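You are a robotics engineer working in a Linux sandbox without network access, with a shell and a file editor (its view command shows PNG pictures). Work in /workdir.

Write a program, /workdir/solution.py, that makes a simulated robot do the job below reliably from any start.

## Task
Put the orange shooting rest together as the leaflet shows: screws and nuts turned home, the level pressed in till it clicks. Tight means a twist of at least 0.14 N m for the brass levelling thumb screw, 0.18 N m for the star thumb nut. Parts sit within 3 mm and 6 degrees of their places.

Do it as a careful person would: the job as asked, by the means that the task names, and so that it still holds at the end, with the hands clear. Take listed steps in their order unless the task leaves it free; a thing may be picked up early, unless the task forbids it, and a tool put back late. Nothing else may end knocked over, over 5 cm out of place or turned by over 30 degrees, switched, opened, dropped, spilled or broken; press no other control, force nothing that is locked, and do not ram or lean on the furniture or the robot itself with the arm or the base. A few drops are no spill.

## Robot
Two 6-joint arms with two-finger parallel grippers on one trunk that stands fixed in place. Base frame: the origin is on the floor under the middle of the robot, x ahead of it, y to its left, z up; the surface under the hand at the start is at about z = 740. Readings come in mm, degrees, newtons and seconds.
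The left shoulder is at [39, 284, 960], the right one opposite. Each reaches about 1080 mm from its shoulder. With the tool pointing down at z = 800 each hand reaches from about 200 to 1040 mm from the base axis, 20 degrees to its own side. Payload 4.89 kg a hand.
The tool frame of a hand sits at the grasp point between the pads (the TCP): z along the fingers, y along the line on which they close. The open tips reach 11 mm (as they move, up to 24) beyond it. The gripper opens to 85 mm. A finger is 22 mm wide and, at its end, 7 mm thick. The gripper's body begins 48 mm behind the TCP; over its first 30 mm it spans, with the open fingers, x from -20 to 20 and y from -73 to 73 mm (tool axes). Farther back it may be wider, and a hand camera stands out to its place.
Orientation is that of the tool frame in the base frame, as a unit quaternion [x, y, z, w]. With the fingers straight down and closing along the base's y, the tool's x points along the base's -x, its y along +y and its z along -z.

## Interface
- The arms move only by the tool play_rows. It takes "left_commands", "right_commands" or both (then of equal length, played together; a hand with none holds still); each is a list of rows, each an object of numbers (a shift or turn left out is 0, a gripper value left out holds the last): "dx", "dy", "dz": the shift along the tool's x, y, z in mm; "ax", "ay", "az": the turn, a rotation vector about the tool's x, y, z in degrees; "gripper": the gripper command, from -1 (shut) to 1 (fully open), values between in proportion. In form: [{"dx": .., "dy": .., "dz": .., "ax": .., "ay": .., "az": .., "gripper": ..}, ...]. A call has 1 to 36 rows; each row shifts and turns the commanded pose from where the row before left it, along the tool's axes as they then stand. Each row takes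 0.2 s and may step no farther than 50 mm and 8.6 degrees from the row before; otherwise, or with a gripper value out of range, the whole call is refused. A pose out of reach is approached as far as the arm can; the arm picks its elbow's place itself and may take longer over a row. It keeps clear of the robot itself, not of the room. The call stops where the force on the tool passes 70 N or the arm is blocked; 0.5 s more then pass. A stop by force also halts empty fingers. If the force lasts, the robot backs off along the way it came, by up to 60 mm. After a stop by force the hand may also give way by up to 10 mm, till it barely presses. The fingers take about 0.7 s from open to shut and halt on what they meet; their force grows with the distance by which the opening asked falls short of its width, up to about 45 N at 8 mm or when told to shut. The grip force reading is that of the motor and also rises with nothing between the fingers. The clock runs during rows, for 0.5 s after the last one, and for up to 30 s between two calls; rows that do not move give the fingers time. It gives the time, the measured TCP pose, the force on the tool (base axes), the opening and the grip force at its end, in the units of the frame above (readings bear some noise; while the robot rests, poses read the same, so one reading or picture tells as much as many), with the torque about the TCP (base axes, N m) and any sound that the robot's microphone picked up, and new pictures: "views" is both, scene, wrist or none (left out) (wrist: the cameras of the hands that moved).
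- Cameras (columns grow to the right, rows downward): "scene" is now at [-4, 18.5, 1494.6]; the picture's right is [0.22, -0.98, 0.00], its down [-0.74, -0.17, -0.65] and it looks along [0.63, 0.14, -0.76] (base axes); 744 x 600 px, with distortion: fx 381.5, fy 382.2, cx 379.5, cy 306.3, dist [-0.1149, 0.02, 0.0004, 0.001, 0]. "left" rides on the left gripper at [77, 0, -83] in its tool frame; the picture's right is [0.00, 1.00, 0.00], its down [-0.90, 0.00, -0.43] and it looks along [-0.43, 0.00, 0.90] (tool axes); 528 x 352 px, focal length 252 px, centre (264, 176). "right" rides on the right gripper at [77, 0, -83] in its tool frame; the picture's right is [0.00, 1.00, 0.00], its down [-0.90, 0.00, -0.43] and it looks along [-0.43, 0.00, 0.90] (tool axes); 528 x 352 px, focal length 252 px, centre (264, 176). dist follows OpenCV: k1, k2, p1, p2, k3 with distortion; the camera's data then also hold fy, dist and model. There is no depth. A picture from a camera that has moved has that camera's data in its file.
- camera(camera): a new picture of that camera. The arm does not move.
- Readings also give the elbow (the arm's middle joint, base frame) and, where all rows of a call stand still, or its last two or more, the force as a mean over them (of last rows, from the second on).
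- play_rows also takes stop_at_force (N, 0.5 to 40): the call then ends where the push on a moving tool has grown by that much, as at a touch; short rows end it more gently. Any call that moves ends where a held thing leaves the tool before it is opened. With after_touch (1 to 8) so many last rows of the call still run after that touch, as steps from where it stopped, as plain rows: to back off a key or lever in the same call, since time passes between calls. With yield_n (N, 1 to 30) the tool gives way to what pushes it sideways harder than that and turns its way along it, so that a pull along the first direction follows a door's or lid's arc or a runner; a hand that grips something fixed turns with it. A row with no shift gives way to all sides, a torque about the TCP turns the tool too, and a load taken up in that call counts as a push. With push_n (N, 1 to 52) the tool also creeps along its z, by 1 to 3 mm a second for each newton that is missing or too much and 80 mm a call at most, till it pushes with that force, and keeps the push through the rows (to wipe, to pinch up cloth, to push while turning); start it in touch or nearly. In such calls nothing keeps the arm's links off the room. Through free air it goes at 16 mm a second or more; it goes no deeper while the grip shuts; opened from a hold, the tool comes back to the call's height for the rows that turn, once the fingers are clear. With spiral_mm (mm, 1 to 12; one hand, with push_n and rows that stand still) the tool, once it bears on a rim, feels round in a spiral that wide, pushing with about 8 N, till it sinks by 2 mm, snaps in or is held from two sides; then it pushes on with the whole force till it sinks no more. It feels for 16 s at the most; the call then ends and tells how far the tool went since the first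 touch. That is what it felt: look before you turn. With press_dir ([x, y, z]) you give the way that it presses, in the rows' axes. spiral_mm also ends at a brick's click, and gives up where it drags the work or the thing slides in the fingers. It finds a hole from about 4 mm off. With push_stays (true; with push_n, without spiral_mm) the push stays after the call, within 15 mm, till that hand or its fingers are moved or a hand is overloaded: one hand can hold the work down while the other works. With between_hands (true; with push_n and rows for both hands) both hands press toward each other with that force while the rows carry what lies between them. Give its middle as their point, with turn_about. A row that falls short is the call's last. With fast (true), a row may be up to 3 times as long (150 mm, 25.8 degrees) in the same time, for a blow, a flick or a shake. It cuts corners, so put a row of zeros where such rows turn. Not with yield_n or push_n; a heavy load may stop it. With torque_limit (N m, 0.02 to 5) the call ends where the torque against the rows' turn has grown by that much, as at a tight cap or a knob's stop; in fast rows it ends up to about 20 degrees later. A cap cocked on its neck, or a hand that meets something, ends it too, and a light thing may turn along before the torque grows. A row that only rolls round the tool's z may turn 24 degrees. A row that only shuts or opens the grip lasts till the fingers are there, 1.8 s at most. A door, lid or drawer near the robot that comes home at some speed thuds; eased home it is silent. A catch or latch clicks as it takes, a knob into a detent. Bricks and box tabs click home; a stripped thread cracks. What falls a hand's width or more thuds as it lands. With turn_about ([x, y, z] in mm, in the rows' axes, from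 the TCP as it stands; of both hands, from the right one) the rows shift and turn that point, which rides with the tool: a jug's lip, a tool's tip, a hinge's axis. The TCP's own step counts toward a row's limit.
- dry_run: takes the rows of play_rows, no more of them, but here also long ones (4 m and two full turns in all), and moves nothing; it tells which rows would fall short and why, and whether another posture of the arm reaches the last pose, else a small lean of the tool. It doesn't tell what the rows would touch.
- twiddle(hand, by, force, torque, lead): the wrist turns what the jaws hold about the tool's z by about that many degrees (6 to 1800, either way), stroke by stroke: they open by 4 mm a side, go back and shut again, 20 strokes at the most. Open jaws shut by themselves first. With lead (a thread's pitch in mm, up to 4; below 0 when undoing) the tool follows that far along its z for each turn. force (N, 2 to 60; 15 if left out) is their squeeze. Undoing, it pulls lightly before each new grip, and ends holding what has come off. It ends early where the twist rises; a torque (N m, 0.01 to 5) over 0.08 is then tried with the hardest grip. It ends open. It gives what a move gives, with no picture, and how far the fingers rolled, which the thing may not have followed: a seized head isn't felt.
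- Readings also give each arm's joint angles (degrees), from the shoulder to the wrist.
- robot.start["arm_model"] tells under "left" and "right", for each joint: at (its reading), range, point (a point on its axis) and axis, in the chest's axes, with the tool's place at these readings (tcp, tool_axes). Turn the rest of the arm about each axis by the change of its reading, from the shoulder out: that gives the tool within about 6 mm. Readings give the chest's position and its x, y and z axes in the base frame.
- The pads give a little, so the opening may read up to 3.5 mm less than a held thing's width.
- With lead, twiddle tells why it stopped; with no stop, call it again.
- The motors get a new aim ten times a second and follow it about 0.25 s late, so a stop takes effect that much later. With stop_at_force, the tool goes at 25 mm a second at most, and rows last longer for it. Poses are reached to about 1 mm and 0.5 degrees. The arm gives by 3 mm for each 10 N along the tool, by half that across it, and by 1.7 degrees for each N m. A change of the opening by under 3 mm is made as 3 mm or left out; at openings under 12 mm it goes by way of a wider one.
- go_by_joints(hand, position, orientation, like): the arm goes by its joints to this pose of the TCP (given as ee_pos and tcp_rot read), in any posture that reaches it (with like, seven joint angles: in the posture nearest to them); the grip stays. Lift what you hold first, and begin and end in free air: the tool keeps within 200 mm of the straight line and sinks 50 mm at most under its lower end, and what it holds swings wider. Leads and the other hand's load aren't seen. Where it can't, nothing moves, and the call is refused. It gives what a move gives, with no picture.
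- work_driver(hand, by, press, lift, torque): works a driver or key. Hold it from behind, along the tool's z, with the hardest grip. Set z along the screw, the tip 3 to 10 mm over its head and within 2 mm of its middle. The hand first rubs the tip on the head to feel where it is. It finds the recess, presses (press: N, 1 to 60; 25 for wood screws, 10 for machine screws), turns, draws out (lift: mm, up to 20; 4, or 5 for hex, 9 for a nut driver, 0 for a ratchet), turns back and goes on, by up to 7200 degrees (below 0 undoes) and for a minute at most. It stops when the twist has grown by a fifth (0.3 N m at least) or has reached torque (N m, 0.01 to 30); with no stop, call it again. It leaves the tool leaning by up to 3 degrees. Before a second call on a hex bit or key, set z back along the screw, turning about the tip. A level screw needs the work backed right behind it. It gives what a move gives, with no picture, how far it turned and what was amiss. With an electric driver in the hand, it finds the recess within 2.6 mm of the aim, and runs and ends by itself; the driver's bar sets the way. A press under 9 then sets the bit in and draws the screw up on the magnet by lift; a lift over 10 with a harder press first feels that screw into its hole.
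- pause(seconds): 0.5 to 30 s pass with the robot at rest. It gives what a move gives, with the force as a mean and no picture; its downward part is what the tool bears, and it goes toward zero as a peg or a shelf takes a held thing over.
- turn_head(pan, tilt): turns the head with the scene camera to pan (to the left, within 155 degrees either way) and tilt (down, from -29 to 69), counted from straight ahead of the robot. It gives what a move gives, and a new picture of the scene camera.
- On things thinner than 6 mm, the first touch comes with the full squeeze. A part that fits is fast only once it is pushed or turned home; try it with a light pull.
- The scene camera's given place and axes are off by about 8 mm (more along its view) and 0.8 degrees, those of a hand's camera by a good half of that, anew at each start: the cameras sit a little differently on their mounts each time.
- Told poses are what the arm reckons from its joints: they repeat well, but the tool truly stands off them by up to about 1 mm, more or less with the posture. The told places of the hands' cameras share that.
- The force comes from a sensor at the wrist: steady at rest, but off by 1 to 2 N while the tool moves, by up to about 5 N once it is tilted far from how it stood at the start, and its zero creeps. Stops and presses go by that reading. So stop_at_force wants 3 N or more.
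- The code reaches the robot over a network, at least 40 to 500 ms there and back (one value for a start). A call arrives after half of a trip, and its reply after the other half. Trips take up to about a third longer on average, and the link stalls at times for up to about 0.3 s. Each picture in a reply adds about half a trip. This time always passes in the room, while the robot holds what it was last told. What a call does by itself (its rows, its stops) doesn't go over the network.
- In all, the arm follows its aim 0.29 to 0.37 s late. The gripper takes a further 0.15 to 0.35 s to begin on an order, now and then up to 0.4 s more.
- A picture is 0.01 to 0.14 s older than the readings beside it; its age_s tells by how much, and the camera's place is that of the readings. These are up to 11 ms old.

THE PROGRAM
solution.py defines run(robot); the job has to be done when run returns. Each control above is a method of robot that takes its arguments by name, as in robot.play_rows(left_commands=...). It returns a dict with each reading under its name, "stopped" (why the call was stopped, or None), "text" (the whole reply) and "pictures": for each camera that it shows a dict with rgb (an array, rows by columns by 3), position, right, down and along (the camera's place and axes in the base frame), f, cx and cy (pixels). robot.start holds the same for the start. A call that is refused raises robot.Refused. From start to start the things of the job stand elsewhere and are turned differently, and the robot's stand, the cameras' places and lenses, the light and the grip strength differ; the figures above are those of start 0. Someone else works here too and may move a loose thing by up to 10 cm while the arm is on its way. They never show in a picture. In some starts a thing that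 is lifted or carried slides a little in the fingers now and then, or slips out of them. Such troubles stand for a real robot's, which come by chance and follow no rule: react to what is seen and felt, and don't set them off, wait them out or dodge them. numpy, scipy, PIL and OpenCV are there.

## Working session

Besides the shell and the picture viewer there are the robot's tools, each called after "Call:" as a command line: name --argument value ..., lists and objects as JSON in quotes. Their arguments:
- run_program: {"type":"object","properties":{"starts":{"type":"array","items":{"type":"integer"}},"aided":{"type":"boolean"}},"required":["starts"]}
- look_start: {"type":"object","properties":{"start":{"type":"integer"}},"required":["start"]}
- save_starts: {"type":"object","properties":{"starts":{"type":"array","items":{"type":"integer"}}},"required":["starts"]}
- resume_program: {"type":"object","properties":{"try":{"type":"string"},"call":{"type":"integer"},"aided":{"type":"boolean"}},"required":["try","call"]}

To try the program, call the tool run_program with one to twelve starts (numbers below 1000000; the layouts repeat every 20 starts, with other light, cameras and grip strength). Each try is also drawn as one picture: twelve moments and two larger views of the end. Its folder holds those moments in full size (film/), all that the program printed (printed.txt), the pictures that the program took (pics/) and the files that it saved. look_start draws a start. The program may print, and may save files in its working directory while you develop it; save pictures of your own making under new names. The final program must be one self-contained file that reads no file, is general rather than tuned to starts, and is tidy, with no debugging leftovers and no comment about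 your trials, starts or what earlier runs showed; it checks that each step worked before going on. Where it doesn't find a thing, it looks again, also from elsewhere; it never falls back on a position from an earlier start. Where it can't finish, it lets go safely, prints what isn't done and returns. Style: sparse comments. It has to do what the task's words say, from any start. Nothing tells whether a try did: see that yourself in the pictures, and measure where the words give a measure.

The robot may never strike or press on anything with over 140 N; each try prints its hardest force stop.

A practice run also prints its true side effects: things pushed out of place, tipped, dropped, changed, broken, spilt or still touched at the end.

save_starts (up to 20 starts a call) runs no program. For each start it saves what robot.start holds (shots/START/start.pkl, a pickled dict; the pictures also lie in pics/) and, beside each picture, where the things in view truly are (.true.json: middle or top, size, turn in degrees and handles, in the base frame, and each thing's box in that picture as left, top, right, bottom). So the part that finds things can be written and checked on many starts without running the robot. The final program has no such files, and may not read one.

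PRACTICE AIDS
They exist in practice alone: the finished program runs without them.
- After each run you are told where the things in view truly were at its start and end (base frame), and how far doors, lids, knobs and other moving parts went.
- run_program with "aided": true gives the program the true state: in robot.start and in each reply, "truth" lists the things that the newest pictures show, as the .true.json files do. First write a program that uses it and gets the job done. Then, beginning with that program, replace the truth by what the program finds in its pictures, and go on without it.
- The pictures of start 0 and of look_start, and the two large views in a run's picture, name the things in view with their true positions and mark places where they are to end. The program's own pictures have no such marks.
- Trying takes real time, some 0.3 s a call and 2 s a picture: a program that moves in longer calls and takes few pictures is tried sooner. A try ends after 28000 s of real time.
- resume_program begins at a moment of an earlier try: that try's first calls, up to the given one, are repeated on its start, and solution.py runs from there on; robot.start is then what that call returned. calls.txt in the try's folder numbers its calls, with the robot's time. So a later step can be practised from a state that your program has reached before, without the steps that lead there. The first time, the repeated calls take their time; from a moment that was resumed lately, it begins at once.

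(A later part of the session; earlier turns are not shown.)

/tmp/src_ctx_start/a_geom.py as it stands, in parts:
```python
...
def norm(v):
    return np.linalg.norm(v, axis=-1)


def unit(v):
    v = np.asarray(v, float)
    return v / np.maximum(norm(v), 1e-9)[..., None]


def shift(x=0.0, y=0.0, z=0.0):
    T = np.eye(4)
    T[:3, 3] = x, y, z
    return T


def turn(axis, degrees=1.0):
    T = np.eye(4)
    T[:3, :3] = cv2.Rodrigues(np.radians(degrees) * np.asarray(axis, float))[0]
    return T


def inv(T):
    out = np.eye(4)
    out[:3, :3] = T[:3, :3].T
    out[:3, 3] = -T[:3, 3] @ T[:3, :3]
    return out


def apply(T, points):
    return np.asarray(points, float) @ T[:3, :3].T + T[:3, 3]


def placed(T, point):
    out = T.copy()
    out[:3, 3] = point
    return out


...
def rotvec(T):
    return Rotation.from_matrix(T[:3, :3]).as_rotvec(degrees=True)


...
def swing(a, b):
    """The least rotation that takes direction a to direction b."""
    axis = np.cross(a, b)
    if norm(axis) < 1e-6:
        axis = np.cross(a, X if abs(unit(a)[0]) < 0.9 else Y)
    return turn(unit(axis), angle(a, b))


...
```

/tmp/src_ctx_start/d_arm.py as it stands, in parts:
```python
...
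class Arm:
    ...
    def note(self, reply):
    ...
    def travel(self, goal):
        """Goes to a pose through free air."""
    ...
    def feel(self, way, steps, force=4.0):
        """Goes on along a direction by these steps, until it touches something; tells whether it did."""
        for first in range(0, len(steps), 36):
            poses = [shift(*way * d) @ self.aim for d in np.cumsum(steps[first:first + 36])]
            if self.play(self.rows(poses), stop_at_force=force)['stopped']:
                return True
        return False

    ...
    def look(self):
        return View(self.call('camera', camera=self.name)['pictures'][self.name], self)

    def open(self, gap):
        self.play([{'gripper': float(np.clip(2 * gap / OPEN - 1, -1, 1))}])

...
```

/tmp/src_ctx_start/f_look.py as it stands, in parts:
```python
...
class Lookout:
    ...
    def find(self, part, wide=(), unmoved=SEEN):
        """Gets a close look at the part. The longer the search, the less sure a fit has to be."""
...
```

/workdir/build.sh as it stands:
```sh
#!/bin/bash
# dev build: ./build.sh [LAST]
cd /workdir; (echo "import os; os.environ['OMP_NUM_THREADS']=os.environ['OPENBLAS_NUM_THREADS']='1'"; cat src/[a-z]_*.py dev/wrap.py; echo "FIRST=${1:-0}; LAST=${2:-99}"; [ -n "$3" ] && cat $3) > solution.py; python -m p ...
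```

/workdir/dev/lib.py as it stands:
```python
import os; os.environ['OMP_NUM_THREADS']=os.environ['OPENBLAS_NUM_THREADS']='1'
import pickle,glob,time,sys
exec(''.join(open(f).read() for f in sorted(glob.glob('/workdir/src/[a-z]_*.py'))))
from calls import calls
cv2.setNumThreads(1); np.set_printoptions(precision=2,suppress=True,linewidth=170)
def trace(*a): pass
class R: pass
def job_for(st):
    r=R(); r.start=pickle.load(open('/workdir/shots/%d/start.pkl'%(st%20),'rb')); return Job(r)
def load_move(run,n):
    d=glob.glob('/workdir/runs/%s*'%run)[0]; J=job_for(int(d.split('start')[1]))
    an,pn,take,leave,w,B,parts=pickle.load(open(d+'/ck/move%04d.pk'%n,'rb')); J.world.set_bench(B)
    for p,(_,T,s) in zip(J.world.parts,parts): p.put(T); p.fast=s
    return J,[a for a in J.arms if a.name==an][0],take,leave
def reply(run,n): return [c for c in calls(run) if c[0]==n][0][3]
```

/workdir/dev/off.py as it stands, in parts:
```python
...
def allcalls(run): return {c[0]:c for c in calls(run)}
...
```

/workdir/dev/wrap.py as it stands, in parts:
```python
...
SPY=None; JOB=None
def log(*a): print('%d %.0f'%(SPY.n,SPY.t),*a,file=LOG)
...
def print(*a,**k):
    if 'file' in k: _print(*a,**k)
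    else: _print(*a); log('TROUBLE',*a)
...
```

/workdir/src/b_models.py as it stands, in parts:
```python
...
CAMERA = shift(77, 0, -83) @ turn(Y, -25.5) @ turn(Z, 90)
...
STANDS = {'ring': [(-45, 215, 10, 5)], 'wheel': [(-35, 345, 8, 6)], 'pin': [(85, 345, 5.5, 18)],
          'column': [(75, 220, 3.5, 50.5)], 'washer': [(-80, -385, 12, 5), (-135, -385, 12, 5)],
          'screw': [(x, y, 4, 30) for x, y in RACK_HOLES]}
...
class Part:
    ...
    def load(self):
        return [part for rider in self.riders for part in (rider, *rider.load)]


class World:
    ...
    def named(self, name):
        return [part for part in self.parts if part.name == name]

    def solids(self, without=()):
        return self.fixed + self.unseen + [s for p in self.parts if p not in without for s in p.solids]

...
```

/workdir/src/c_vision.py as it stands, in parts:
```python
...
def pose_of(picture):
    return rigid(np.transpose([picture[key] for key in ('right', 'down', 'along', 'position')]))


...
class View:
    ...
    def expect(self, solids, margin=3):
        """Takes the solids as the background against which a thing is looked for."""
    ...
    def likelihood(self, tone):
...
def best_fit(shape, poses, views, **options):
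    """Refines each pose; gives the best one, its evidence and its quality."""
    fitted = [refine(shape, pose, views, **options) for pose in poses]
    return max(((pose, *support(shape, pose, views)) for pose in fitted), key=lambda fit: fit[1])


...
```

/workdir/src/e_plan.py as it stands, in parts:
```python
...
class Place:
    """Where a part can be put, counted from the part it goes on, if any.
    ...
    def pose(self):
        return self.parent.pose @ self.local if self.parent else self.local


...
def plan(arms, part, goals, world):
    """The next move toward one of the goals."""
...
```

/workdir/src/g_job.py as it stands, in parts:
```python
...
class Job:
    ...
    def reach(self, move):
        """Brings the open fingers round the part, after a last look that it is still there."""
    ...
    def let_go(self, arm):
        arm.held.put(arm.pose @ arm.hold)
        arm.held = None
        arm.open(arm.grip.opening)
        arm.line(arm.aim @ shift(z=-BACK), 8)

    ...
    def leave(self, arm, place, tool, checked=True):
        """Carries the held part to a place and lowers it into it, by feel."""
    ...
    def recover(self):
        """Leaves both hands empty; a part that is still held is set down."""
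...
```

```bash
cd /workdir && cat dev/calls.py | head -30; for a in "026*start114 487 497" "027*start107 453 468" "027*start111 465 482" "027*start106 465 483"; do set -- $a; echo "== $1"; python dev/calls.py "$1" $2 $3 | cut -c1-170; done
```

```text
import pickle,sys,glob,numpy as np
np.set_printoptions(precision=1,suppress=True,linewidth=220)
def calls(run):
    f=open(glob.glob('/workdir/runs/%s*/calls.pkl'%run)[0],'rb')
    while True:
        try: yield pickle.load(f)
        except EOFError: return
if __name__=='__main__':
    a,b=int(sys.argv[2]),int(sys.argv[3])
    for n,name,k,r,st in calls(sys.argv[1]):
        if a<=n<=b and name!='camera':
            h='left' if 'left_commands' in k or k.get('hand')=='left' or k.get('camera')=='left' else 'right'
            rows=k.get(h+'_commands',[])
            print(n,name[:4],h[0],len(rows),{x:y for x,y in k.items() if 'commands' not in x},np.array(r[h+'_ee_pos']),'F',np.array(r[h+'_wrist_force']),'T',np.array(r[h+'_wrist_torque']).round(2).tolist(),'q',np.array(r[h+'_joint angles']),r[h+'_finger_gap'],r['stopped'] or '')
            if len(sys.argv)>4: print(r['text'])
== 026*start114
488 play r 1 {} [ 637.2 -365.4  824.8] F [-0.6 -1.2 -0.2] T [0.14, -0.06, -0.02] q [ -8.4  25.3   0.  110.5 137.6  89.   -8.3] 33.1 
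489 play r 1 {} [ 637.4 -365.4  824.9] F [-0.8 -1.2  0.2] T [0.15, -0.08, -0.02] q [ -8.4  25.3   0.  110.4 137.6  89.   -8.3] 33.1 
490 play r 1 {} [ 637.3 -365.4  824.9] F [-0.9 -0.6 -0.1] T [0.07, -0.1, -0.03] q [ -8.4  25.3   0.  110.4 137.6  89.   -8.3] 33.1 
491 play r 21 {'stop_at_force': 4.0} [ 638.5 -365.3  785.2] F [-0.7 -0.8 -0.2] T [0.11, -0.08, -0.02] q [ -8.4  29.7   0.  111.4 143.   89.   -8.3] 33.1 
492 play r 1 {} [ 638.5 -365.3  785.2] F [-0.5 -0.4 -0.1] T [0.04, -0.04, -0.02] q [ -8.4  29.7   0.  111.4 143.   89.   -8.3] 33.1 
493 play r 1 {} [ 638.5 -365.3  785.2] F [-0.6 -0.7 -0.2] T [0.09, -0.07, -0.02] q [ -8.4  29.7   0.  111.4 143.   89.   -8.3] 23.0 
494 play r 1 {} [ 638.5 -365.3  785.2] F [-0.2 -0.6 -0.2] T [0.08, -0.01, -0.02] q [ -8.4  29.7   0.  111.4 143.   89.   -8.3] 20.2 
495 play r 8 {'stop_at_force': 20} [ 638.8 -365.2  807.1] F [-0.8 -1.2 -0.8] T [0.16, -0.08, -0.03] q [ -8.3  27.3   0.  110.8 140.   89.   -8.3] 20.2 
496 play r 35 {} [774.5 -46.9 928. ] F [-0.9 -1.2 -0.5] T [0.15, -0.1, -0.02] q [ 17.9  47.1   0.   54.5 101.3  89.5 -71.9] 18.7 
== 027*start107
454 play r 1 {} [ 637.  -365.3  825.5] F [0.  0.2 0.3] T [-0.02, -0.01, 0.01] q [ -7.9  25.3   0.  110.2 137.4  90.1  -7.9] 32.8 
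455 play r 21 {'stop_at_force': 4.0} [ 637.8 -365.3  785.4] F [ 0.3 -0.2  0. ] T [0.01, 0.03, 0.01] q [ -8.   29.7   0.  111.4 143.   90.   -8. ] 32.8 
456 play r 1 {} [ 637.8 -365.3  785.4] F [ 0.   0.1 -0.1] T [-0.02, -0.01, 0.01] q [ -8.   29.7   0.  111.4 143.   90.   -8. ] 32.8 
457 play r 1 {} [ 637.8 -365.3  785.4] F [ 0.2  0.3 -0.3] T [-0.05, 0.02, 0.01] q [ -8.   29.7   0.  111.4 143.   90.   -8. ] 22.8 
458 play r 1 {} [ 637.8 -365.3  785.5] F [ 0.  -0.1 -0.1] T [0.01, -0.01, 0.01] q [ -8.   29.7   0.  111.4 143.   90.   -8. ] 20.0 
459 play r 8 {'stop_at_force': 20} [ 637.9 -365.4  807.2] F [ 0.   0.1 -0.7] T [-0.04, -0.02, 0.01] q [ -8.   27.3   0.  110.8 140.   90.   -8. ] 20.0 
460 play r 35 {} [776.2 -48.2 928.6] F [0.  0.1 0.2] T [-0.02, -0.02, 0.01] q [ 17.8  47.3   0.   54.  101.   89.6 -73.2] 20.0 
462 play r 36 {} [ 646.8 -366.8  863.2] F [ 0.4  0.2 -0.4] T [-0.03, 0.06, 0.01] q [ -7.6  22.2   0.  108.5 134.7  90.8   7.2] 19.6 
463 play r 4 {} [ 638.3 -365.5  796.1] F [ 0.  -0.4 -0.2] T [0.04, -0.01, 0.01] q [ -7.8  28.2   0.  112.7 145.2  90.4   7.1] 19.6 
464 play r 1 {} [ 638.5 -365.6  791. ] F [ 0.1  0.3 -0.4] T [-0.08, -0.01, 0.02] q [ -7.8  28.8   0.  112.8 145.8  90.4   7.1] 19.6 
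465 play r 1 {} [ 638.5 -365.6  791.1] F [ 0.   0.2 -0.5] T [-0.07, -0.01, 0.02] q [ -7.8  28.8   0.  112.8 145.9  90.4   7.1] 19.6 
466 play r 1 {} [ 638.5 -365.6  791.1] F [-0.2  0.1 -0.3] T [-0.04, -0.03, 0.02] q [ -7.8  28.8   0.  112.8 145.9  90.4   7.1] 19.6 
467 play r 23 {'stop_at_force': 4.0} [ 637.6 -365.4  780.4] F [0.1 0.7 0.3] T [-0.06, -0.02, 0.02] q [ -7.8  30.    0.  113.2 147.4  90.4   7.1] 19.6 stopped in row 15 (r
468 play r 1 {} [ 637.6 -365.4  780.4] F [-0.1  0.3 -0.3] T [-0.02, -0.04, 0.02] q [ -7.8  30.    0.  113.2 147.4  90.4   7.1] 32.8 
== 027*start111
466 play r 1 {} [ 589.1 -315.2  825.2] F [-0.8 -0.7 -0.8] T [0.14, -0.12, 0.04] q [ -3.6  21.3   0.  116.4 138.6  89.2  -3.5] 32.8 
467 play r 21 {'stop_at_force': 4.0} [ 590.  -315.4  785.1] F [-0.3 -0.5 -0.9] T [0.09, -0.05, 0.02] q [ -3.6  26.1   0.  117.7 144.6  89.1  -3.5] 32.8 
468 play r 1 {} [ 589.9 -315.4  785.2] F [-0.3 -0.4 -0.7] T [0.07, -0.06, 0.03] q [ -3.6  26.1   0.  117.7 144.6  89.1  -3.5] 32.8 
469 play r 1 {} [ 589.9 -314.5  785.3] F [ 0.1 -0.2 -0.6] T [0.05, 0.01, 0.02] q [ -3.5  26.1   0.  117.6 144.6  89.2  -3.4] 32.8 
470 play r 1 {} [ 589.9 -314.5  785.3] F [-0.1 -0.1 -0.7] T [0.03, -0.01, 0.02] q [ -3.5  26.1   0.  117.7 144.6  89.2  -3.4] 22.9 
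471 play r 1 {} [ 589.9 -314.5  785.4] F [-0.2 -0.4 -0.4] T [0.08, -0.03, 0.02] q [ -3.5  26.1   0.  117.7 144.6  89.1  -3.4] 19.9 
472 play r 8 {'stop_at_force': 20} [ 589.6 -314.3  806.9] F [-0.6 -0.7 -1.3] T [0.12, -0.1, 0.0] q [ -3.5  23.4   0.  117.  141.3  89.2  -3.4] 19.9 
473 play r 36 {} [724.6 139.2 967.8] F [-0.5 -0.1 -0.7] T [0.04, -0.09, 0.02] q [ 31.2  60.1   0.   24.3  84.3  89.9 -58.7] 19.9 
474 play r 3 {} [724.7 139.1 926.9] F [-0.4 -0.8 -0.9] T [0.14, -0.06, 0.02] q [ 31.2  59.6   0.   31.4  90.8  89.9 -58.7] 19.9 
476 play r 36 {} [ 598.4 -314.7  862.3] F [-0.3 -0.4 -0.4] T [0.07, -0.05, 0.04] q [ -2.9  19.2   0.  111.3 129.2  90.4  -3. ] 19.9 
477 play r 4 {} [ 589.7 -314.6  796.8] F [-0.2 -0.3 -0.6] T [0.08, -0.01, 0.03] q [ -2.9  25.3   0.  115.4 139.3  90.4  -2.7] 19.9 
478 play r 1 {} [ 589.8 -314.6  791.2] F [-0.4 -1.  -1. ] T [0.17, -0.06, 0.02] q [ -2.9  25.9   0.  115.6 140.   90.4  -2.6] 19.9 
479 play r 1 {} [ 589.8 -314.6  791.2] F [-0.7 -1.  -1.7] T [0.17, -0.1, 0.02] q [ -2.9  25.9   0.  115.6 140.   90.4  -2.7] 19.9 
480 play r 1 {} [ 589.8 -314.6  791.2] F [-0.2 -0.9 -0.7] T [0.17, -0.03, 0.01] q [ -2.9  25.9   0.  115.6 140.   90.4  -2.6] 19.9 
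481 play r 23 {'stop_at_force': 4.0} [ 590.  -314.2  781.7] F [-0.4 -0.6 -0.5] T [0.12, -0.06, 0.02] q [ -2.9  27.1   0.  115.8 141.4  90.4  -2.6] 19.9 stopped in row 14 
482 play r 1 {} [ 590.  -314.2  781.7] F [-0.5 -0.5 -0.7] T [0.09, -0.06, 0.04] q [ -2.9  27.1   0.  115.7 141.4  90.4  -3.1] 32.3 
== 027*start106
466 play r 1 {} [ 486.7 -314.9  826.2] F [-0.4  1.  -0.2] T [-0.12, -0.08, -0.04] q [ -4.1  10.1   0.  133.1 145.3  89.7  -4.1] 33.1 
467 play r 1 {} [ 486.6 -314.9  826.2] F [-0.4  1.  -0.3] T [-0.13, -0.05, -0.03] q [ -4.1  10.1   0.  133.1 145.3  89.7  -4.1] 33.1 
468 play r 1 {} [ 486.4 -313.6  825.3] F [-0.6  0.6 -0.1] T [-0.04, -0.08, -0.01] q [ -3.9  10.3   0.  133.1 145.5  89.7  -4. ] 33.1 
469 play r 21 {'stop_at_force': 4.0} [ 488.8 -313.6  785.4] F [-0.1  1.1  0. ] T [-0.13, -0.01, 0.0] q [ -3.9  16.7   0.  134.4 153.3  89.7  -3.9] 33.1 
470 play r 1 {} [ 488.8 -314.7  786.6] F [-0.1  1.3 -0.2] T [-0.16, 0.0, -0.03] q [ -4.   16.5   0.  134.4 153.1  89.7  -4.1] 33.1 
471 play r 1 {} [ 488.8 -314.5  785.6] F [-0.4  1.2 -0.3] T [-0.15, -0.04, -0.01] q [ -4.   16.7   0.  134.4 153.3  89.7  -4.1] 33.1 
472 play r 1 {} [ 488.8 -314.5  785.6] F [-0.3  1.3 -0.3] T [-0.16, -0.03, -0.02] q [ -4.   16.7   0.  134.4 153.3  89.7  -3.6] 33.1 
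473 play r 1 {} [ 488.8 -314.5  785.6] F [-0.6  1.2 -0.3] T [-0.15, -0.06, -0.03] q [ -4.   16.7   0.  134.4 153.3  89.7  -3.6] 23.2 
474 play r 1 {} [ 488.8 -314.5  785.6] F [-0.5  1.4  0. ] T [-0.17, -0.05, -0.03] q [ -4.   16.7   0.  134.4 153.3  89.7  -3.6] 20.1 
475 play r 8 {'stop_at_force': 20} [ 488.8 -314.6  808.6] F [-0.9  1.4 -0.7] T [-0.15, -0.12, -0.03] q [ -4.   13.    0.  133.6 148.8  89.7  -3.6] 20.1 
476 play r 31 {} [625.8   4.1 929.2] F [-0.5  1.  -0.6] T [-0.11, -0.08, -0.01] q [ 25.6  32.9   0.   78.9 111.5  89.2 -66. ] 20.1 
478 play r 32 {} [ 542.9 -315.2  795.8] F [0.1 1.1 0. ] T [-0.13, 0.01, -0.01] q [ -3.7  20.    0.  127.  151.   89.6  -3.4] 20.1 
479 play r 1 {} [ 543.3 -315.   790.6] F [-0.2  1.1 -0.4] T [-0.11, -0.03, -0.02] q [ -3.6  20.8   0.  127.1 151.8  89.7  -3.4] 20.1 
480 play r 1 {} [ 543.3 -315.1  790.5] F [-0.3  1.1 -0.3] T [-0.12, -0.04, -0.02] q [ -3.6  20.8   0.  127.1 151.8  89.7  -3.4] 20.1 
481 play r 1 {} [ 543.3 -315.2  791.4] F [-0.2  1.  -0.1] T [-0.11, -0.01, -0.02] q [ -3.6  20.7   0.  127.1 151.7  89.7  -3.4] 20.1 
482 play r 23 {'stop_at_force': 4.0} [ 542.8 -314.9  785.8] F [-0.7  1.4 -0.2] T [-0.16, -0.09, -0.04] q [ -3.6  21.5   0.  127.3 152.6  89.7  -3.4] 20.1 stopped in row 1
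483 play r 6 {'push_n': 8, 'press_dir': [0.06798262953039898, -0.0022038357952179864, 0.9976840708310059]} [ 543.1 -314.9  785.7] F [-2.   0.9  7.4] T [-0.14, -0.01, -0.0
```

```bash
cd /workdir && cat > dev/x4.py <<'E'

def TEST(job):
    W=job.world
    def probe(tag,arm,part,H):
        v=arm.look(); E=arm.pose@H; sh=part.kind.shape; c=apply(E,sh.centre)
        ts=[t for t in SPY.truth or [] if 'washer' in t['name']]
        t=min(ts,key=lambda t:norm(c-t['centre'])) if ts else None
        v.expect(W.solids([part])); v.likelihoods['white']=v.likelihood('steel')
        grip=placed(arm.pose,c); sight=unit((c-v.eye)@grip[:3,:3]*(1,0,1)); across=np.cross(Y,sight); fr=grip@swing(Z,across)
        f=best_fit(sh,[shift(*d*fr[:3,2])@E for d in (-3,-1.5,0,1.5,3)],[v],spread=(0.05,1,3,1,2,1),frame=fr,reaches=(3,2,2))
        log('PROBE',tag,'true',((t['centre']-c)@grip[:3,:3]) if t else '', 'tilt',t and t['tilt'],'seen across %.1f'%((apply(f[0],sh.centre)-c)@fr[:3,2]),'true across %.1f'%((t['centre']-c)@fr[:3,2] if t else 99),'q %.2f'%f[2],'gap',arm.gap)
    for k in range(4):
        for part in W.named('washer'):
            try:
                job.lookout.find(part)
                home=min((Place(shift(*s[:3]),W.holders,s[3]) for s in STANDS['washer']),key=lambda p:norm(p.pose[:3,3]-part.centre))
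                m=plan(job.arms,part,[home],W); a=m.arm
                job.reach(m); H=a.hold.copy(); a.open(m.grip.width+3); probe('before',a,part,H); a.open(0); z0=a.pose[2,3]; probe('shut  ',a,part,H)
                a.feel(Z,[1.5]*4+[4]*4,20); a.failures.pop(); probe('lifted',a,part,H); T=a.pose.copy()
                a.travel(placed(turn(Z,90 if k%2 else -90)@T,apply(W.bench,(0,-60,175)))); probe('there ',a,part,H)
                job.leave(a,home,m.take,checked=False); log('PROBE dz %.1f'%(a.pose[2,3]-z0)); job.let_go(a)
            except Trouble as e:
                log('PROBE trouble',e); job.recover()
E
./build.sh 0 0 dev/x4.py
```

```text
built
```

Call:
run_program --starts '[101,106,107,111]' --aided true

```text
start 101: the program ran to its end; ended at 537 s after 276 calls; force stops 0; side effects: none; picture: runs/028_start101/film.png
truly, at the start (base frame, mm): brass thrust ring middle [580.0, 235.0, 764.0], turned -90.0 degrees; height wheel middle [590.0, 355.0, 767.0], turned -90.0 degrees; square column middle [726.0, 182.0, 799.0], turned -96.0 degrees; black bag cradle middle [695.0, -313.0, 782.0], turned 116.0 degrees; red tipped stop pin middle [710.0, 365.0, 798.0], turned -90.0 degrees; steel side jaw middle [413.0, -3.0, 760.0], turned 139.0 degrees; white nylon washer middle [545.0, -365.0, 765.0], turned -90.0 degrees; steel side jaw middle [454.0, -258.0, 766.0], turned 16.0 degrees; white nylon washer middle [490.0, -365.0, 765.0], turned -90.0 degrees; leather sand bag middle [656.0, -144.0, 780.0], turned 179.0 degrees; brass levelling thumb screw middle [418.0, 317.0, 751.0], turned -90.0 degrees; brass levelling thumb screw middle [413.0, 377.0, 751.0], turned -100.0 degrees; brass levelling thumb screw middle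 [447.0, 155.0, 756.0], turned 106.0 degrees; round spirit level middle [406.0, 206.0, 749.0], turned 158.0 degrees; star thumb nut middle [455.0, 197.0, 768.0], turned -93.0 degrees; star thumb nut middle [430.0, -135.0, 756.0], turned 169.0 degrees
truly, at the end (base frame, mm): brass thrust ring middle [580.0, 235.0, 764.0], turned -90.0 degrees; height wheel middle [590.0, 355.0, 767.0], turned -90.0 degrees; square column middle [726.0, 182.0, 799.0], turned -96.0 degrees; black bag cradle middle [695.0, -313.0, 782.0], turned 116.0 degrees; red tipped stop pin middle [710.0, 365.0, 798.0], turned -90.0 degrees; steel side jaw middle [413.0, -2.0, 760.0], turned 140.0 degrees; white nylon washer middle [545.0, -365.0, 765.0], turned -83.0 degrees; steel side jaw middle [454.0, -258.0, 766.0], turned 16.0 degrees; white nylon washer middle [490.0, -364.0, 765.0], turned -89.0 degrees; leather sand bag middle [656.0, -144.0, 780.0], turned 179.0 degrees; brass levelling thumb screw middle [418.0, 317.0, 751.0], turned -90.0 degrees; brass levelling thumb screw middle [413.0, 377.0, 751.0], turned -100.0 degrees; brass levelling thumb screw middle [447.0, 156.0, 756.0], turned 106.0 degrees; round spirit level middle [406.0, 206.0, 749.0], turned 158.0 degrees; star thumb nut middle [455.0, 197.0, 768.0], turned -93.0 degrees; star thumb nut middle [430.0, -135.0, 756.0], turned 169.0 degrees

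start 106: the program ran to its end; ended at 468 s after 268 calls; force stops 0; side effects: none; picture: runs/028_start106/film.png
truly, at the start (base frame, mm): brass thrust ring middle [580.0, 285.0, 764.0], turned -90.0 degrees; height wheel middle [590.0, 405.0, 767.0], turned -90.0 degrees; square column middle [656.0, 259.0, 799.0], turned -114.0 degrees; black bag cradle middle [738.0, -268.0, 781.0], turned -54.0 degrees; red tipped stop pin middle [710.0, 415.0, 798.0], turned -90.0 degrees; steel side jaw middle [430.0, -168.0, 762.0], turned -156.0 degrees; white nylon washer middle [545.0, -315.0, 765.0], turned -90.0 degrees; steel side jaw middle [385.0, -331.0, 754.0], turned 160.0 degrees; white nylon washer middle [490.0, -315.0, 765.0], turned -90.0 degrees; leather sand bag middle [675.0, -110.0, 780.0], turned 0.0 degrees; brass levelling thumb screw middle [528.0, 408.0, 766.0], turned 3.0 degrees; brass levelling thumb screw middle [415.0, 219.0, 751.0], turned 180.0 degrees; brass levelling thumb screw middle [512.0, 283.0, 767.0], turned -56.0 degrees; round spirit level middle [420.0, 389.0, 749.0], turned -179.0 degrees; star thumb nut middle [511.0, -112.0, 768.0], turned -152.0 degrees; star thumb nut middle [387.0, -278.0, 754.0], turned 63.0 degrees
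truly, at the end (base frame, mm): brass thrust ring middle [580.0, 285.0, 764.0], turned -90.0 degrees; height wheel middle [590.0, 405.0, 767.0], turned -90.0 degrees; square column middle [656.0, 259.0, 799.0], turned -114.0 degrees; black bag cradle middle [738.0, -268.0, 781.0], turned -54.0 degrees; red tipped stop pin middle [710.0, 415.0, 798.0], turned -90.0 degrees; steel side jaw middle [430.0, -168.0, 762.0], turned -157.0 degrees; white nylon washer middle [545.0, -315.0, 765.0], turned -89.0 degrees; steel side jaw middle [385.0, -331.0, 754.0], turned 160.0 degrees; white nylon washer middle [490.0, -314.0, 765.0], turned -97.0 degrees; leather sand bag middle [675.0, -110.0, 780.0], turned 0.0 degrees; brass levelling thumb screw middle [528.0, 408.0, 766.0], turned 3.0 degrees; brass levelling thumb screw middle [415.0, 219.0, 751.0], turned 180.0 degrees; brass levelling thumb screw middle [512.0, 283.0, 767.0], turned -56.0 degrees; round spirit level middle [420.0, 389.0, 749.0], turned -179.0 degrees; star thumb nut middle [511.0, -112.0, 768.0], turned -152.0 degrees; star thumb nut middle [387.0, -278.0, 754.0], turned 63.0 degrees

start 107: the program ran to its end; ended at 469 s after 264 calls; force stops 0; side effects: none; picture: runs/028_start107/film.png
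truly, at the start (base frame, mm): brass thrust ring middle [730.0, 235.0, 764.0], turned -90.0 degrees; height wheel middle [740.0, 355.0, 767.0], turned -90.0 degrees; square column middle [830.0, 182.0, 799.0], turned 1.0 degrees; black bag cradle middle [824.0, -305.0, 775.0], turned -129.0 degrees; red tipped stop pin middle [860.0, 365.0, 798.0], turned -90.0 degrees; steel side jaw middle [656.0, -155.0, 766.0], turned 106.0 degrees; white nylon washer middle [695.0, -365.0, 765.0], turned -90.0 degrees; steel side jaw middle [581.0, -250.0, 762.0], turned 64.0 degrees; white nylon washer middle [640.0, -365.0, 765.0], turned -90.0 degrees; leather sand bag middle [793.0, -158.0, 780.0], turned -3.0 degrees; brass levelling thumb screw middle [560.0, 355.0, 751.0], turned 27.0 degrees; brass levelling thumb screw middle [539.0, 416.0, 751.0], turned -47.0 degrees; brass levelling thumb screw middle [595.0, -53.0, 767.0], turned -161.0 degrees; round spirit level middle [538.0, -25.0, 749.0], turned -35.0 degrees; star thumb nut middle [541.0, 92.0, 756.0], turned 142.0 degrees; star thumb nut middle [538.0, 168.0, 756.0], turned 21.0 degrees
truly, at the end (base frame, mm): brass thrust ring middle [730.0, 235.0, 764.0], turned -90.0 degrees; height wheel middle [740.0, 355.0, 767.0], turned -90.0 degrees; square column middle [830.0, 182.0, 799.0], turned 1.0 degrees; black bag cradle middle [825.0, -305.0, 775.0], turned -130.0 degrees; red tipped stop pin middle [860.0, 365.0, 798.0], turned -90.0 degrees; steel side jaw middle [656.0, -155.0, 766.0], turned 106.0 degrees; white nylon washer middle [695.0, -365.0, 765.0], turned -88.0 degrees; steel side jaw middle [581.0, -250.0, 762.0], turned 64.0 degrees; white nylon washer middle [640.0, -365.0, 765.0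], turned -83.0 degrees; leather sand bag middle [793.0, -158.0, 780.0], turned -3.0 degrees; brass levelling thumb screw middle [560.0, 355.0, 751.0], turned 27.0 degrees; brass levelling thumb screw middle [539.0, 416.0, 751.0], turned -47.0 degrees; brass levelling thumb screw middle [596.0, -55.0, 767.0], turned -74.0 degrees; round spirit level middle [538.0, -25.0, 749.0], turned -35.0 degrees; star thumb nut middle [541.0, 92.0, 756.0], turned 142.0 degrees; star thumb nut middle [538.0, 168.0, 756.0], turned 21.0 degrees

start 111: the program ran to its end; ended at 558 s after 282 calls; force stops 0; side effects: none; picture: runs/028_start111/film.png
truly, at the start (base frame, mm): brass thrust ring middle [680.0, 285.0, 764.0], turned -90.0 degrees; height wheel middle [690.0, 405.0, 767.0], turned -90.0 degrees; square column middle [774.0, 244.0, 799.0], turned -23.0 degrees; black bag cradle middle [819.0, -283.0, 781.0], turned 129.0 degrees; red tipped stop pin middle [810.0, 415.0, 798.0], turned -90.0 degrees; steel side jaw middle [517.0, -128.0, 754.0], turned -159.0 degrees; white nylon washer middle [645.0, -315.0, 765.0], turned -90.0 degrees; steel side jaw middle [620.0, -188.0, 766.0], turned -131.0 degrees; white nylon washer middle [590.0, -315.0, 765.0], turned -90.0 degrees; leather sand bag middle [775.0, -110.0, 780.0], turned 0.0 degrees; brass levelling thumb screw middle [493.0, 435.0, 751.0], turned 55.0 degrees; brass levelling thumb screw middle [515.0, 246.0, 751.0], turned 110.0 degrees; brass levelling thumb screw middle [476.0, 68.0, 755.0], turned -18.0 degrees; round spirit level middle [552.0, 399.0, 761.0], turned 121.0 degrees; star thumb nut middle [607.0, 291.0, 768.0], turned -41.0 degrees; star thumb nut middle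 [534.0, -196.0, 756.0], turned -21.0 degrees
truly, at the end (base frame, mm): brass thrust ring middle [680.0, 285.0, 764.0], turned -90.0 degrees; height wheel middle [690.0, 405.0, 767.0], turned -90.0 degrees; square column middle [774.0, 244.0, 799.0], turned -23.0 degrees; black bag cradle middle [819.0, -283.0, 781.0], turned 129.0 degrees; red tipped stop pin middle [810.0, 415.0, 798.0], turned -90.0 degrees; steel side jaw middle [517.0, -128.0, 754.0], turned -159.0 degrees; white nylon washer middle [644.0, -315.0, 765.0], turned -67.0 degrees; steel side jaw middle [620.0, -188.0, 766.0], turned -132.0 degrees; white nylon washer middle [589.0, -315.0, 765.0], turned -90.0 degrees; leather sand bag middle [775.0, -110.0, 780.0], turned 0.0 degrees; brass levelling thumb screw middle [493.0, 435.0, 751.0], turned 55.0 degrees; brass levelling thumb screw middle [515.0, 246.0, 751.0], turned 110.0 degrees; brass levelling thumb screw middle [476.0, 68.0, 755.0], turned -18.0 degrees; round spirit level middle [552.0, 399.0, 761.0], turned 121.0 degrees; star thumb nut middle [607.0, 291.0, 768.0], turned -41.0 degrees; star thumb nut middle [534.0, -196.0, 756.0], turned -21.0 degrees
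```

```bash
cd /workdir; for s in 101 106 107 111; do echo == $s; grep PROBE runs/028_start$s/log.txt | sed -E 's/^[0-9]+ [0-9]+ PROBE //; s/ +/ /g; s/true across [-0-9.]+ //; s/seen across/seen/; s/ true//; s/tilt /t/; s/ q [-0-9.]+//;s/before/B/;s/shut/S/;s/lifted/L/;s/there/T/; s/gap/g/' | tr '\n' '|' | sed 's/|B/\nB/g' | sed -E 's/^B[^|]*\|//' | cut -c1-200; echo; done
```

```text
== 101
S [ 1.1 0.7 -0.9] t1 seen 0.7 g 20.0|L [ 0.6 0.9 -0.5] t1 seen 0.8 g 20.0|T [ 1.1 0.4 -0.8] t1 seen 0.2 g 20.0|dz -0.5
S [-0.1 -0.4 -0.3] t0 seen 0.0 g 19.1|L [ 0.2 -0.3 -0. ] t0 seen 0.0 g 19.1|T [ 0.3 -0.2 -0.3] t1 seen -0.4 g 19.1|dz 0.0
S [-0.4 0.6 -1.6] t4 seen -1.3 g 19.6|L [-0.7 0.8 -1.6] t4 seen -1.4 g 19.6|T [-0.5 0.4 -2.1] t4 seen -2.1 g 19.6|dz -0.3
S [-0.9 0.5 -0.1] t1 seen -0.3 g 19.1|L [-1. 0.6 0.4] t1 seen -0.2 g 19.1|T [-1.1 0.5 -0.2] t1 seen -1.4 g 19.1|dz -0.1
S [-0.3 0.4 -0.2] t1 seen -0.1 g 19.1|L [-0.7 0.5 0.1] t1 seen 0.1 g 19.1|T [-0.7 0.2 0.1] t1 seen -0.4 g 19.1|dz 0.0
S [-0.2 0.3 -1.4] t1 seen -0.6 g 18.7|L [-0. 0.1 -1.2] t1 seen -0.7 g 18.7|T [-0.3 -0.4 -1.3] t1 seen -0.9 g 18.7|dz -0.1
S [-0.3 0.6 0.1] t1 seen -0.1 g 19.1|L [-0.4 0.4 0.7] t1 seen 0.4 g 19.1|T [-0.6 0.7 0.6] t2 seen -1.2 g 19.1|dz -0.1
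S [-0.1 -0. -0.3] t0 seen 0.1 g 18.5|L [-0.7 0.2 0.2] t1 seen -0.1 g 18.5|T [-0.1 0.3 0.2] t1 seen -1.1 g 18.5|dz -0.3|

== 106
S [-0.8 0.7 -0.5] t0 seen -1.0 g 20.1|L [-1. 0.7 -0. ] t0 seen -0.8 g 20.1|T [-1.3 0.6 0.1] t0 seen -1.4 g 20.1|dz 2.8
S [-0.4 0.3 1.7] t0 seen -0.2 g 20.1|L [-0.7 0.6 1.6] t0 seen 0.1 g 20.1|T [-0.5 -1.1 0.7] t0 seen -0.4 g 20.1|dz 0.1
S [-2.2 0.5 1.2] t1 seen -1.7 g 20.1|L [-2.1 0.7 0.9] t1 seen -1.4 g 20.1|T [-2.7 0.8 1.7] t1 seen -2.8 g 20.1|dz 0.1
S [-1. 0.3 0.5] t1 seen -0.8 g 20.1|L [-1.6 0.1 1.2] t1 seen -0.9 g 20.1|T [-1.9 0. 1. ] t1 seen -2.7 g 20.1|dz 0.2
S [0.1 0.1 0.5] t1 seen 0.4 g 20.1|L [0.6 0.4 1.2] t1 seen 0.5 g 20.1|T [ 0.4 -0.7 1.6] t1 seen 0.4 g 20.1|dz 1.0
S [-1. 0.6 0.8] t1 seen -0.6 g 20.1|L [-1. -0.1 1.4] t1 seen -0.3 g 20.1|T [-1.1 0.2 0.9] t1 seen -1.1 g 20.1|dz 0.1
S [-1.2 -0.3 0.7] t1 seen -0.5 g 20.1|L [-1.1 0. 1.1] t1 seen -0.5 g 20.1|T [-1.1 -0.1 0.8] t1 seen -2.1 g 20.1|dz 0.1
S [-0.9 0.8 0.7] t1 seen -0.1 g 20.1|L [-0.9 0.8 1. ] t1 seen -0.5 g 20.1|T [-1.3 0.8 0.9] t1 seen -2.2 g 20.1|dz 0.0|

== 107
S [-0.8 0.5 -0.7] t1 seen -0.5 g 20.0|L [-0.9 -0.4 0.1] t1 seen -0.5 g 20.0|T [-0.6 -1. -0.8] t0 seen -1.1 g 20.0|dz 0.3
S [-0.7 0.4 -0.6] t1 seen 0.0 g 19.2|L [-0.2 1. 0.2] t1 seen 0.1 g 19.2|T [-0.8 -0.6 -0.6] t1 seen -0.9 g 19.2|dz -0.1
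S [-0.4 0.6 -0.7] t1 seen 0.0 g 19.6|L [-0.6 -0.3 0.5] t1 seen 0.3 g 19.6|T [-0.9 0.7 0.1] t1 seen -0.6 g 19.6|dz -1.0
S [-1.1 0.1 -0.6] t0 seen 0.1 g 20.0|L [-0.4 0.1 -0.1] t0 seen 0.1 g 20.0|T [-1.2 0.4 0.2] t0 seen -0.6 g 20.0|dz 0.3
S [-1. 0.6 -0.9] t0 seen -0.2 g 18.4|L [-0.9 0.9 -0.8] t0 seen -0.3 g 18.4|T [-0.9 -0. -0.8] t0 seen -0.9 g 18.4|dz 0.0
S [-0.9 -0.1 -0.8] t1 seen -0.3 g 20.0|L [-1.2 -0.2 -0.1] t1 seen -0.6 g 20.0|T [-0.3 -0.3 -1.8] t1 seen -1.9 g 20.0|dz -1.1
S [-0.6 0.2 -0.5] t0 seen 0.0 g 18.4|L [-0.6 0.2 0. ] t0 seen 0.2 g 18.4|T [-0.9 0. 0.5] t0 seen 0.0 g 18.4|dz 0.2
S [-0.6 0.3 -0.5] t1 seen -0.2 g 20.0|L [-0.9 1.1 -0. ] t1 seen -0.2 g 20.0|T [-1.6 1.1 0.1] t1 seen -1.0 g 20.0|dz -0.6|

== 111
S [ 0.7 -0.6 -0. ] t1 seen -0.4 g 19.9|L [ 0.8 -0.9 0.7] t1 seen -0.3 g 19.9|T [0.7 0.4 0.3] t1 seen -0.1 g 19.9|dz 0.1
S [ 0.7 -0.8 0.1] t1 seen -0.4 g 19.9|L [ 0.5 -0.7 0.5] t1 seen -0.3 g 19.9|T [0.9 0.1 0.7] t0 seen 0.5 g 19.9|dz 0.5
S [ 2. -1. 1.6] t0 seen 1.1 g 19.9|L [ 1.3 -0.7 2.4] t0 seen 1.2 g 19.9|T [ 2. -0.6 1.7] t1 seen 2.0 g 19.9|dz 0.2
S [ 0.2 -1.2 1.5] t0 seen -0.2 g 19.9|L [ 0.1 -0.6 1.4] t0 seen -0.1 g 19.9|T [ 1.5 -1.4 0.4] t0 seen 0.4 g 19.9|dz -0.2
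S [ 1.2 -0.5 -0.1] t1 seen -0.3 g 18.5|L [ 1.1 -0.5 0.8] t1 seen -0.4 g 18.5|T [ 0.6 -0.2 -2.2] t1 seen -1.3 g 18.5|dz -2.0
S [ 0.3 -0.6 0.6] t1 seen -0.4 g 19.9|L [ 0.3 -0.5 1. ] t1 seen -0.4 g 19.9|T [0.2 0.1 0.4] t1 seen -0.0 g 19.9|dz -0.1
S [ 1. -0.2 0.2] t1 seen -0.2 g 18.5|L [ 1.4 -0.2 1.2] t1 seen 0.0 g 18.5|T [ 1.4 0.1 -0.2] t1 seen 0.4 g 18.5|dz 0.0
S [ 0.4 -0.4 0.2] t0 seen -0.0 g 19.9|L [ 0.5 -0.7 0.3] t0 seen -0.2 g 19.9|T [ 1.3 -0.4 0.4] t1 seen 0.3 g 19.9|dz -0.2|
```

```bash
cd /workdir/dev && cat > s4.py <<'E'
from off import *
for run in ('028_start106','027_start107','027_start101'):
    C=allcalls(run); J=job_for(int(run[-3:])); d=glob.glob('/workdir/runs/%s*'%run)[0]
    cams=[k for k,c in C.items() if c[1]=='camera']; print(run,list(C[cams[0]][3].keys())[:6],C[cams[0]][3]['text'][:200].replace('\n',' | '))
    fs=sorted((g for g in glob.glob(d+'/pics/*.json') if '/000_' not in g and 'true' not in g),key=lambda g:int(g.split('/')[-1].split('_')[0]))
    out=[]
    for n,f in zip(cams,fs):
        arm=[a for a in J.arms if a.name==C[n][2]['camera']][0]; k=n
        while C[k][1]=='camera': k-=1
        arm.note(C[k][3]); L=inv(arm.pose)@pose_of(json.load(open(f)))@inv(CAMERA)
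        held=any(h is not None for _,h in C[n][4])
        out.append((n,held,L[:3,3],rotvec(L),C[k][1],len(C[k][2].get(arm.name+'_commands',[]))))
    for o in [o for o in out if o[1]][-14:]: print('  ',o[0],o[2],o[3],o[5])
    A=np.array([np.r_[o[2],o[3]] for o in out]); print(' median',np.median(A,0),'sd',A.std(0))
E
python s4.py
```

```text
028_start106 ['stopped', 'text', 'taken', 'truth'] taken
   177 [ 0.89  0.54 -0.53] [-0.06 -0.04  0.14] 8
   179 [ 0.54 -1.06 -0.1 ] [-0.01  0.09  0.09] 23
   200 [ 0.83  0.54 -0.49] [-0.1   0.02  0.14] 1
   202 [ 0.58  0.96 -0.15] [-0.06  0.05  0.06] 1
   204 [ 0.95  0.64 -0.38] [-0.11  0.03  0.15] 8
   206 [ 0.3  -1.02 -0.42] [-0.01  0.06  0.05] 23
   228 [ 1.04  0.31 -0.28] [0.03 0.01 0.08] 1
   230 [ 0.93  0.27 -0.28] [-0.06  0.01  0.08] 1
   232 [ 0.8   0.59 -0.31] [ 0.04 -0.02  0.08] 8
   234 [-0.73  0.95 -0.6 ] [ 0.02 -0.04 -0.  ] 23
   255 [ 0.82  0.68 -0.11] [-0.12  0.07  0.04] 1
   257 [ 0.82  0.68 -0.11] [-0.12  0.07  0.04] 1
   259 [ 0.71  0.75 -0.71] [-0.13  0.07  0.07] 8
   261 [-1.1   1.1  -1.06] [-0.   -0.04  0.06] 23
 median [ 0.73  0.36 -0.42 -0.03  0.    0.09] sd [0.56 0.63 0.3  0.06 0.06 0.06]
027_start107 ['stopped', 'text', 'taken'] taken
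   235 [-0.05 -0.12 -0.73] [-0.08 -0.09 -0.03] 17
   264 [-0.06 -0.29 -1.21] [-0.08 -0.04 -0.06] 20
   290 [ 0.37 -0.11 -1.19] [-0.05 -0.08 -0.1 ] 27
   319 [ 0.19 -0.22 -1.13] [-0.09 -0.06  0.01] 18
   345 [-0.24  1.02 -0.31] [-0.01 -0.14 -0.04] 28
   374 [-0.21  1.15 -0.26] [ 0.04 -0.09 -0.04] 24
   405 [-0.24 -1.21 -0.52] [-0.05  0.05 -0.1 ] 11
   432 [-0.01  1.36 -0.72] [ 0.05 -0.09 -0.05] 3
   461 [ 0.02  1.12 -0.14] [ 0.01 -0.09 -0.1 ] 35
   524 [ 0.08  1.36 -0.71] [ 0.03 -0.09 -0.12] 3
   551 [-0.23 -0.25 -0.87] [-0.12  0.05 -0.05] 24
   598 [ 0.01 -0.12 -0.66] [-0.11  0.1  -0.1 ] 34
   643 [-0.08  0.94 -0.53] [-0.01 -0.07 -0.  ] 1
   674 [-0.23 -0.15 -0.94] [-0.14  0.   -0.1 ] 30
 median [ 0.1  -0.12 -0.8  -0.06 -0.03 -0.06] sd [0.49 0.53 0.38 0.07 0.08 0.05]
027_start101 ['stopped', 'text', 'taken'] taken
   336 [ 1.11  0.04 -0.55] [-0.08  0.05 -0.04] 20
   366 [ 1.43 -0.07 -0.07] [ 0.07  0.07 -0.02] 28
   394 [ 1.53  0.23 -0.48] [ 0.02 -0.02 -0.09] 18
   421 [-0.98  0.44 -0.32] [-0.05  0.02 -0.05] 14
   448 [-0.95  0.51  0.15] [-0.1  -0.04 -0.07] 26
   472 [ 0.41 -0.62 -0.57] [-0.05  0.06 -0.1 ] 31
   507 [ 0.72 -0.4  -0.24] [-0.1   0.03 -0.01] 5
   536 [-0.87  0.78 -0.28] [ 0.05  0.08 -0.04] 4
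   569 [-0.71  0.47 -0.42] [-0.02  0.14 -0.08] 3
   633 [-0.97  0.62 -0.43] [-0.1   0.01 -0.03] 3
   664 [ 1.46 -0.14 -0.6 ] [0.02 0.04 0.02] 19
   704 [-0.28  1.15 -0.55] [-0.01  0.1  -0.14] 20
   746 [-0.85  0.66 -0.19] [-0.05 -0.02 -0.02] 36
   779 [ 1.28  0.29 -0.32] [-0.    0.04 -0.06] 30
 median [ 0.57  0.4  -0.31 -0.01  0.03 -0.05] sd [0.77 0.47 0.23 0.07 0.07 0.08]
```

```bash
cd /workdir/dev && cat > s4.py <<'E'
from off import *
for run in ('028_start106','028_start111','027_start107','027_start101','027_start110'):
    C=allcalls(run); J=job_for(int(run[-3:])); d=glob.glob('/workdir/runs/%s*'%run)[0]
    cams=[k for k,c in C.items() if c[1]=='camera']
    fs=sorted((g for g in glob.glob(d+'/pics/*.json') if '/000_' not in g and 'true' not in g),key=lambda g:int(g.split('/')[-1].split('_')[0]))
    st=pickle.load(open(sorted(glob.glob(d+'/ck/0*.pkl'))[0],'rb'))
    for arm,cal in zip(J.arms,st['arms']):
        A,b,P=[],[],[]
        for n,f in zip(cams,fs):
            if C[n][2]['camera']!=arm.name: continue
            k=n
            while C[k][1]=='camera': k-=1
            arm.note(C[k][3]); A.append(np.c_[arm.pose[:3,:3],np.eye(3)]); b.append(pose_of(json.load(open(f)))[:3,3]-arm.pose[:3,3]); P.append(arm.pose[:3,3])
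        A,b=np.vstack(A),np.concatenate(b); x=np.linalg.lstsq(A,b,rcond=None)[0]; r=(b-A@x).reshape(-1,3)
        print(run,arm.name,'tool',x[:3],'world',x[3:],'resid',r.std(0),'| calibrated bias',cal[1])
print(open(fs[5]).read()[:600])
E
python s4.py
```

```text
028_start106 left tool [ 76.92  -0.14 -82.73] world [-0.39 -0.05  1.16] resid [0.29 0.21 0.23] | calibrated bias [-0.41  0.25 -0.31]
028_start106 right tool [ 76.78  -0.04 -83.2 ] world [-1.04  0.6   0.16] resid [0.23 0.2  0.21] | calibrated bias [ 0.41 -0.25  0.31]
028_start111 left tool [ 76.79  -0.13 -82.6 ] world [0.33 0.22 1.15] resid [0.33 0.31 0.26] | calibrated bias [-0.33 -0.05 -0.34]
028_start111 right tool [ 76.91   0.02 -83.33] world [ 0.76 -0.39 -0.13] resid [0.24 0.24 0.24] | calibrated bias [0.33 0.05 0.33]
027_start107 left tool [ 76.84   0.   -83.09] world [-0.33 -0.46  0.91] resid [0.17 0.19 0.21] | calibrated bias [-0.27 -0.2  -0.2 ]
027_start107 right tool [ 76.82  -0.02 -83.12] world [-1.07 -0.29  0.21] resid [0.17 0.16 0.21] | calibrated bias [0.27 0.2  0.2 ]
027_start101 left tool [ 77.81   0.05 -82.55] world [-0.47  0.16  0.85] resid [0.23 0.25 0.23] | calibrated bias [-0.04  0.34 -0.16]
027_start101 right tool [ 76.87  -0.08 -82.95] world [-0.5   0.79  0.38] resid [0.23 0.28 0.21] | calibrated bias [ 0.03 -0.34  0.16]
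027_start110 left tool [ 76.89  -0.05 -83.01] world [ 0.31 -0.23  0.74] resid [0.19 0.21 0.22] | calibrated bias [ 0.22 -0.31  0.  ]
027_start110 right tool [ 76.88   0.   -83.11] world [ 0.15 -0.81  0.12] resid [0.2  0.16 0.21] | calibrated bias [-0.22  0.31 -0.  ]
{"position": [614.7, -26.2, 1014.3], "right": [-0.9849, -0.1732, -0.0012], "down": [-0.1676, 0.9519, 0.2567], "along": [-0.0433, 0.253, -0.9665], "f": 252.1, "cx": 264.0, "cy": 176.0, "age_s": 0.025}
```

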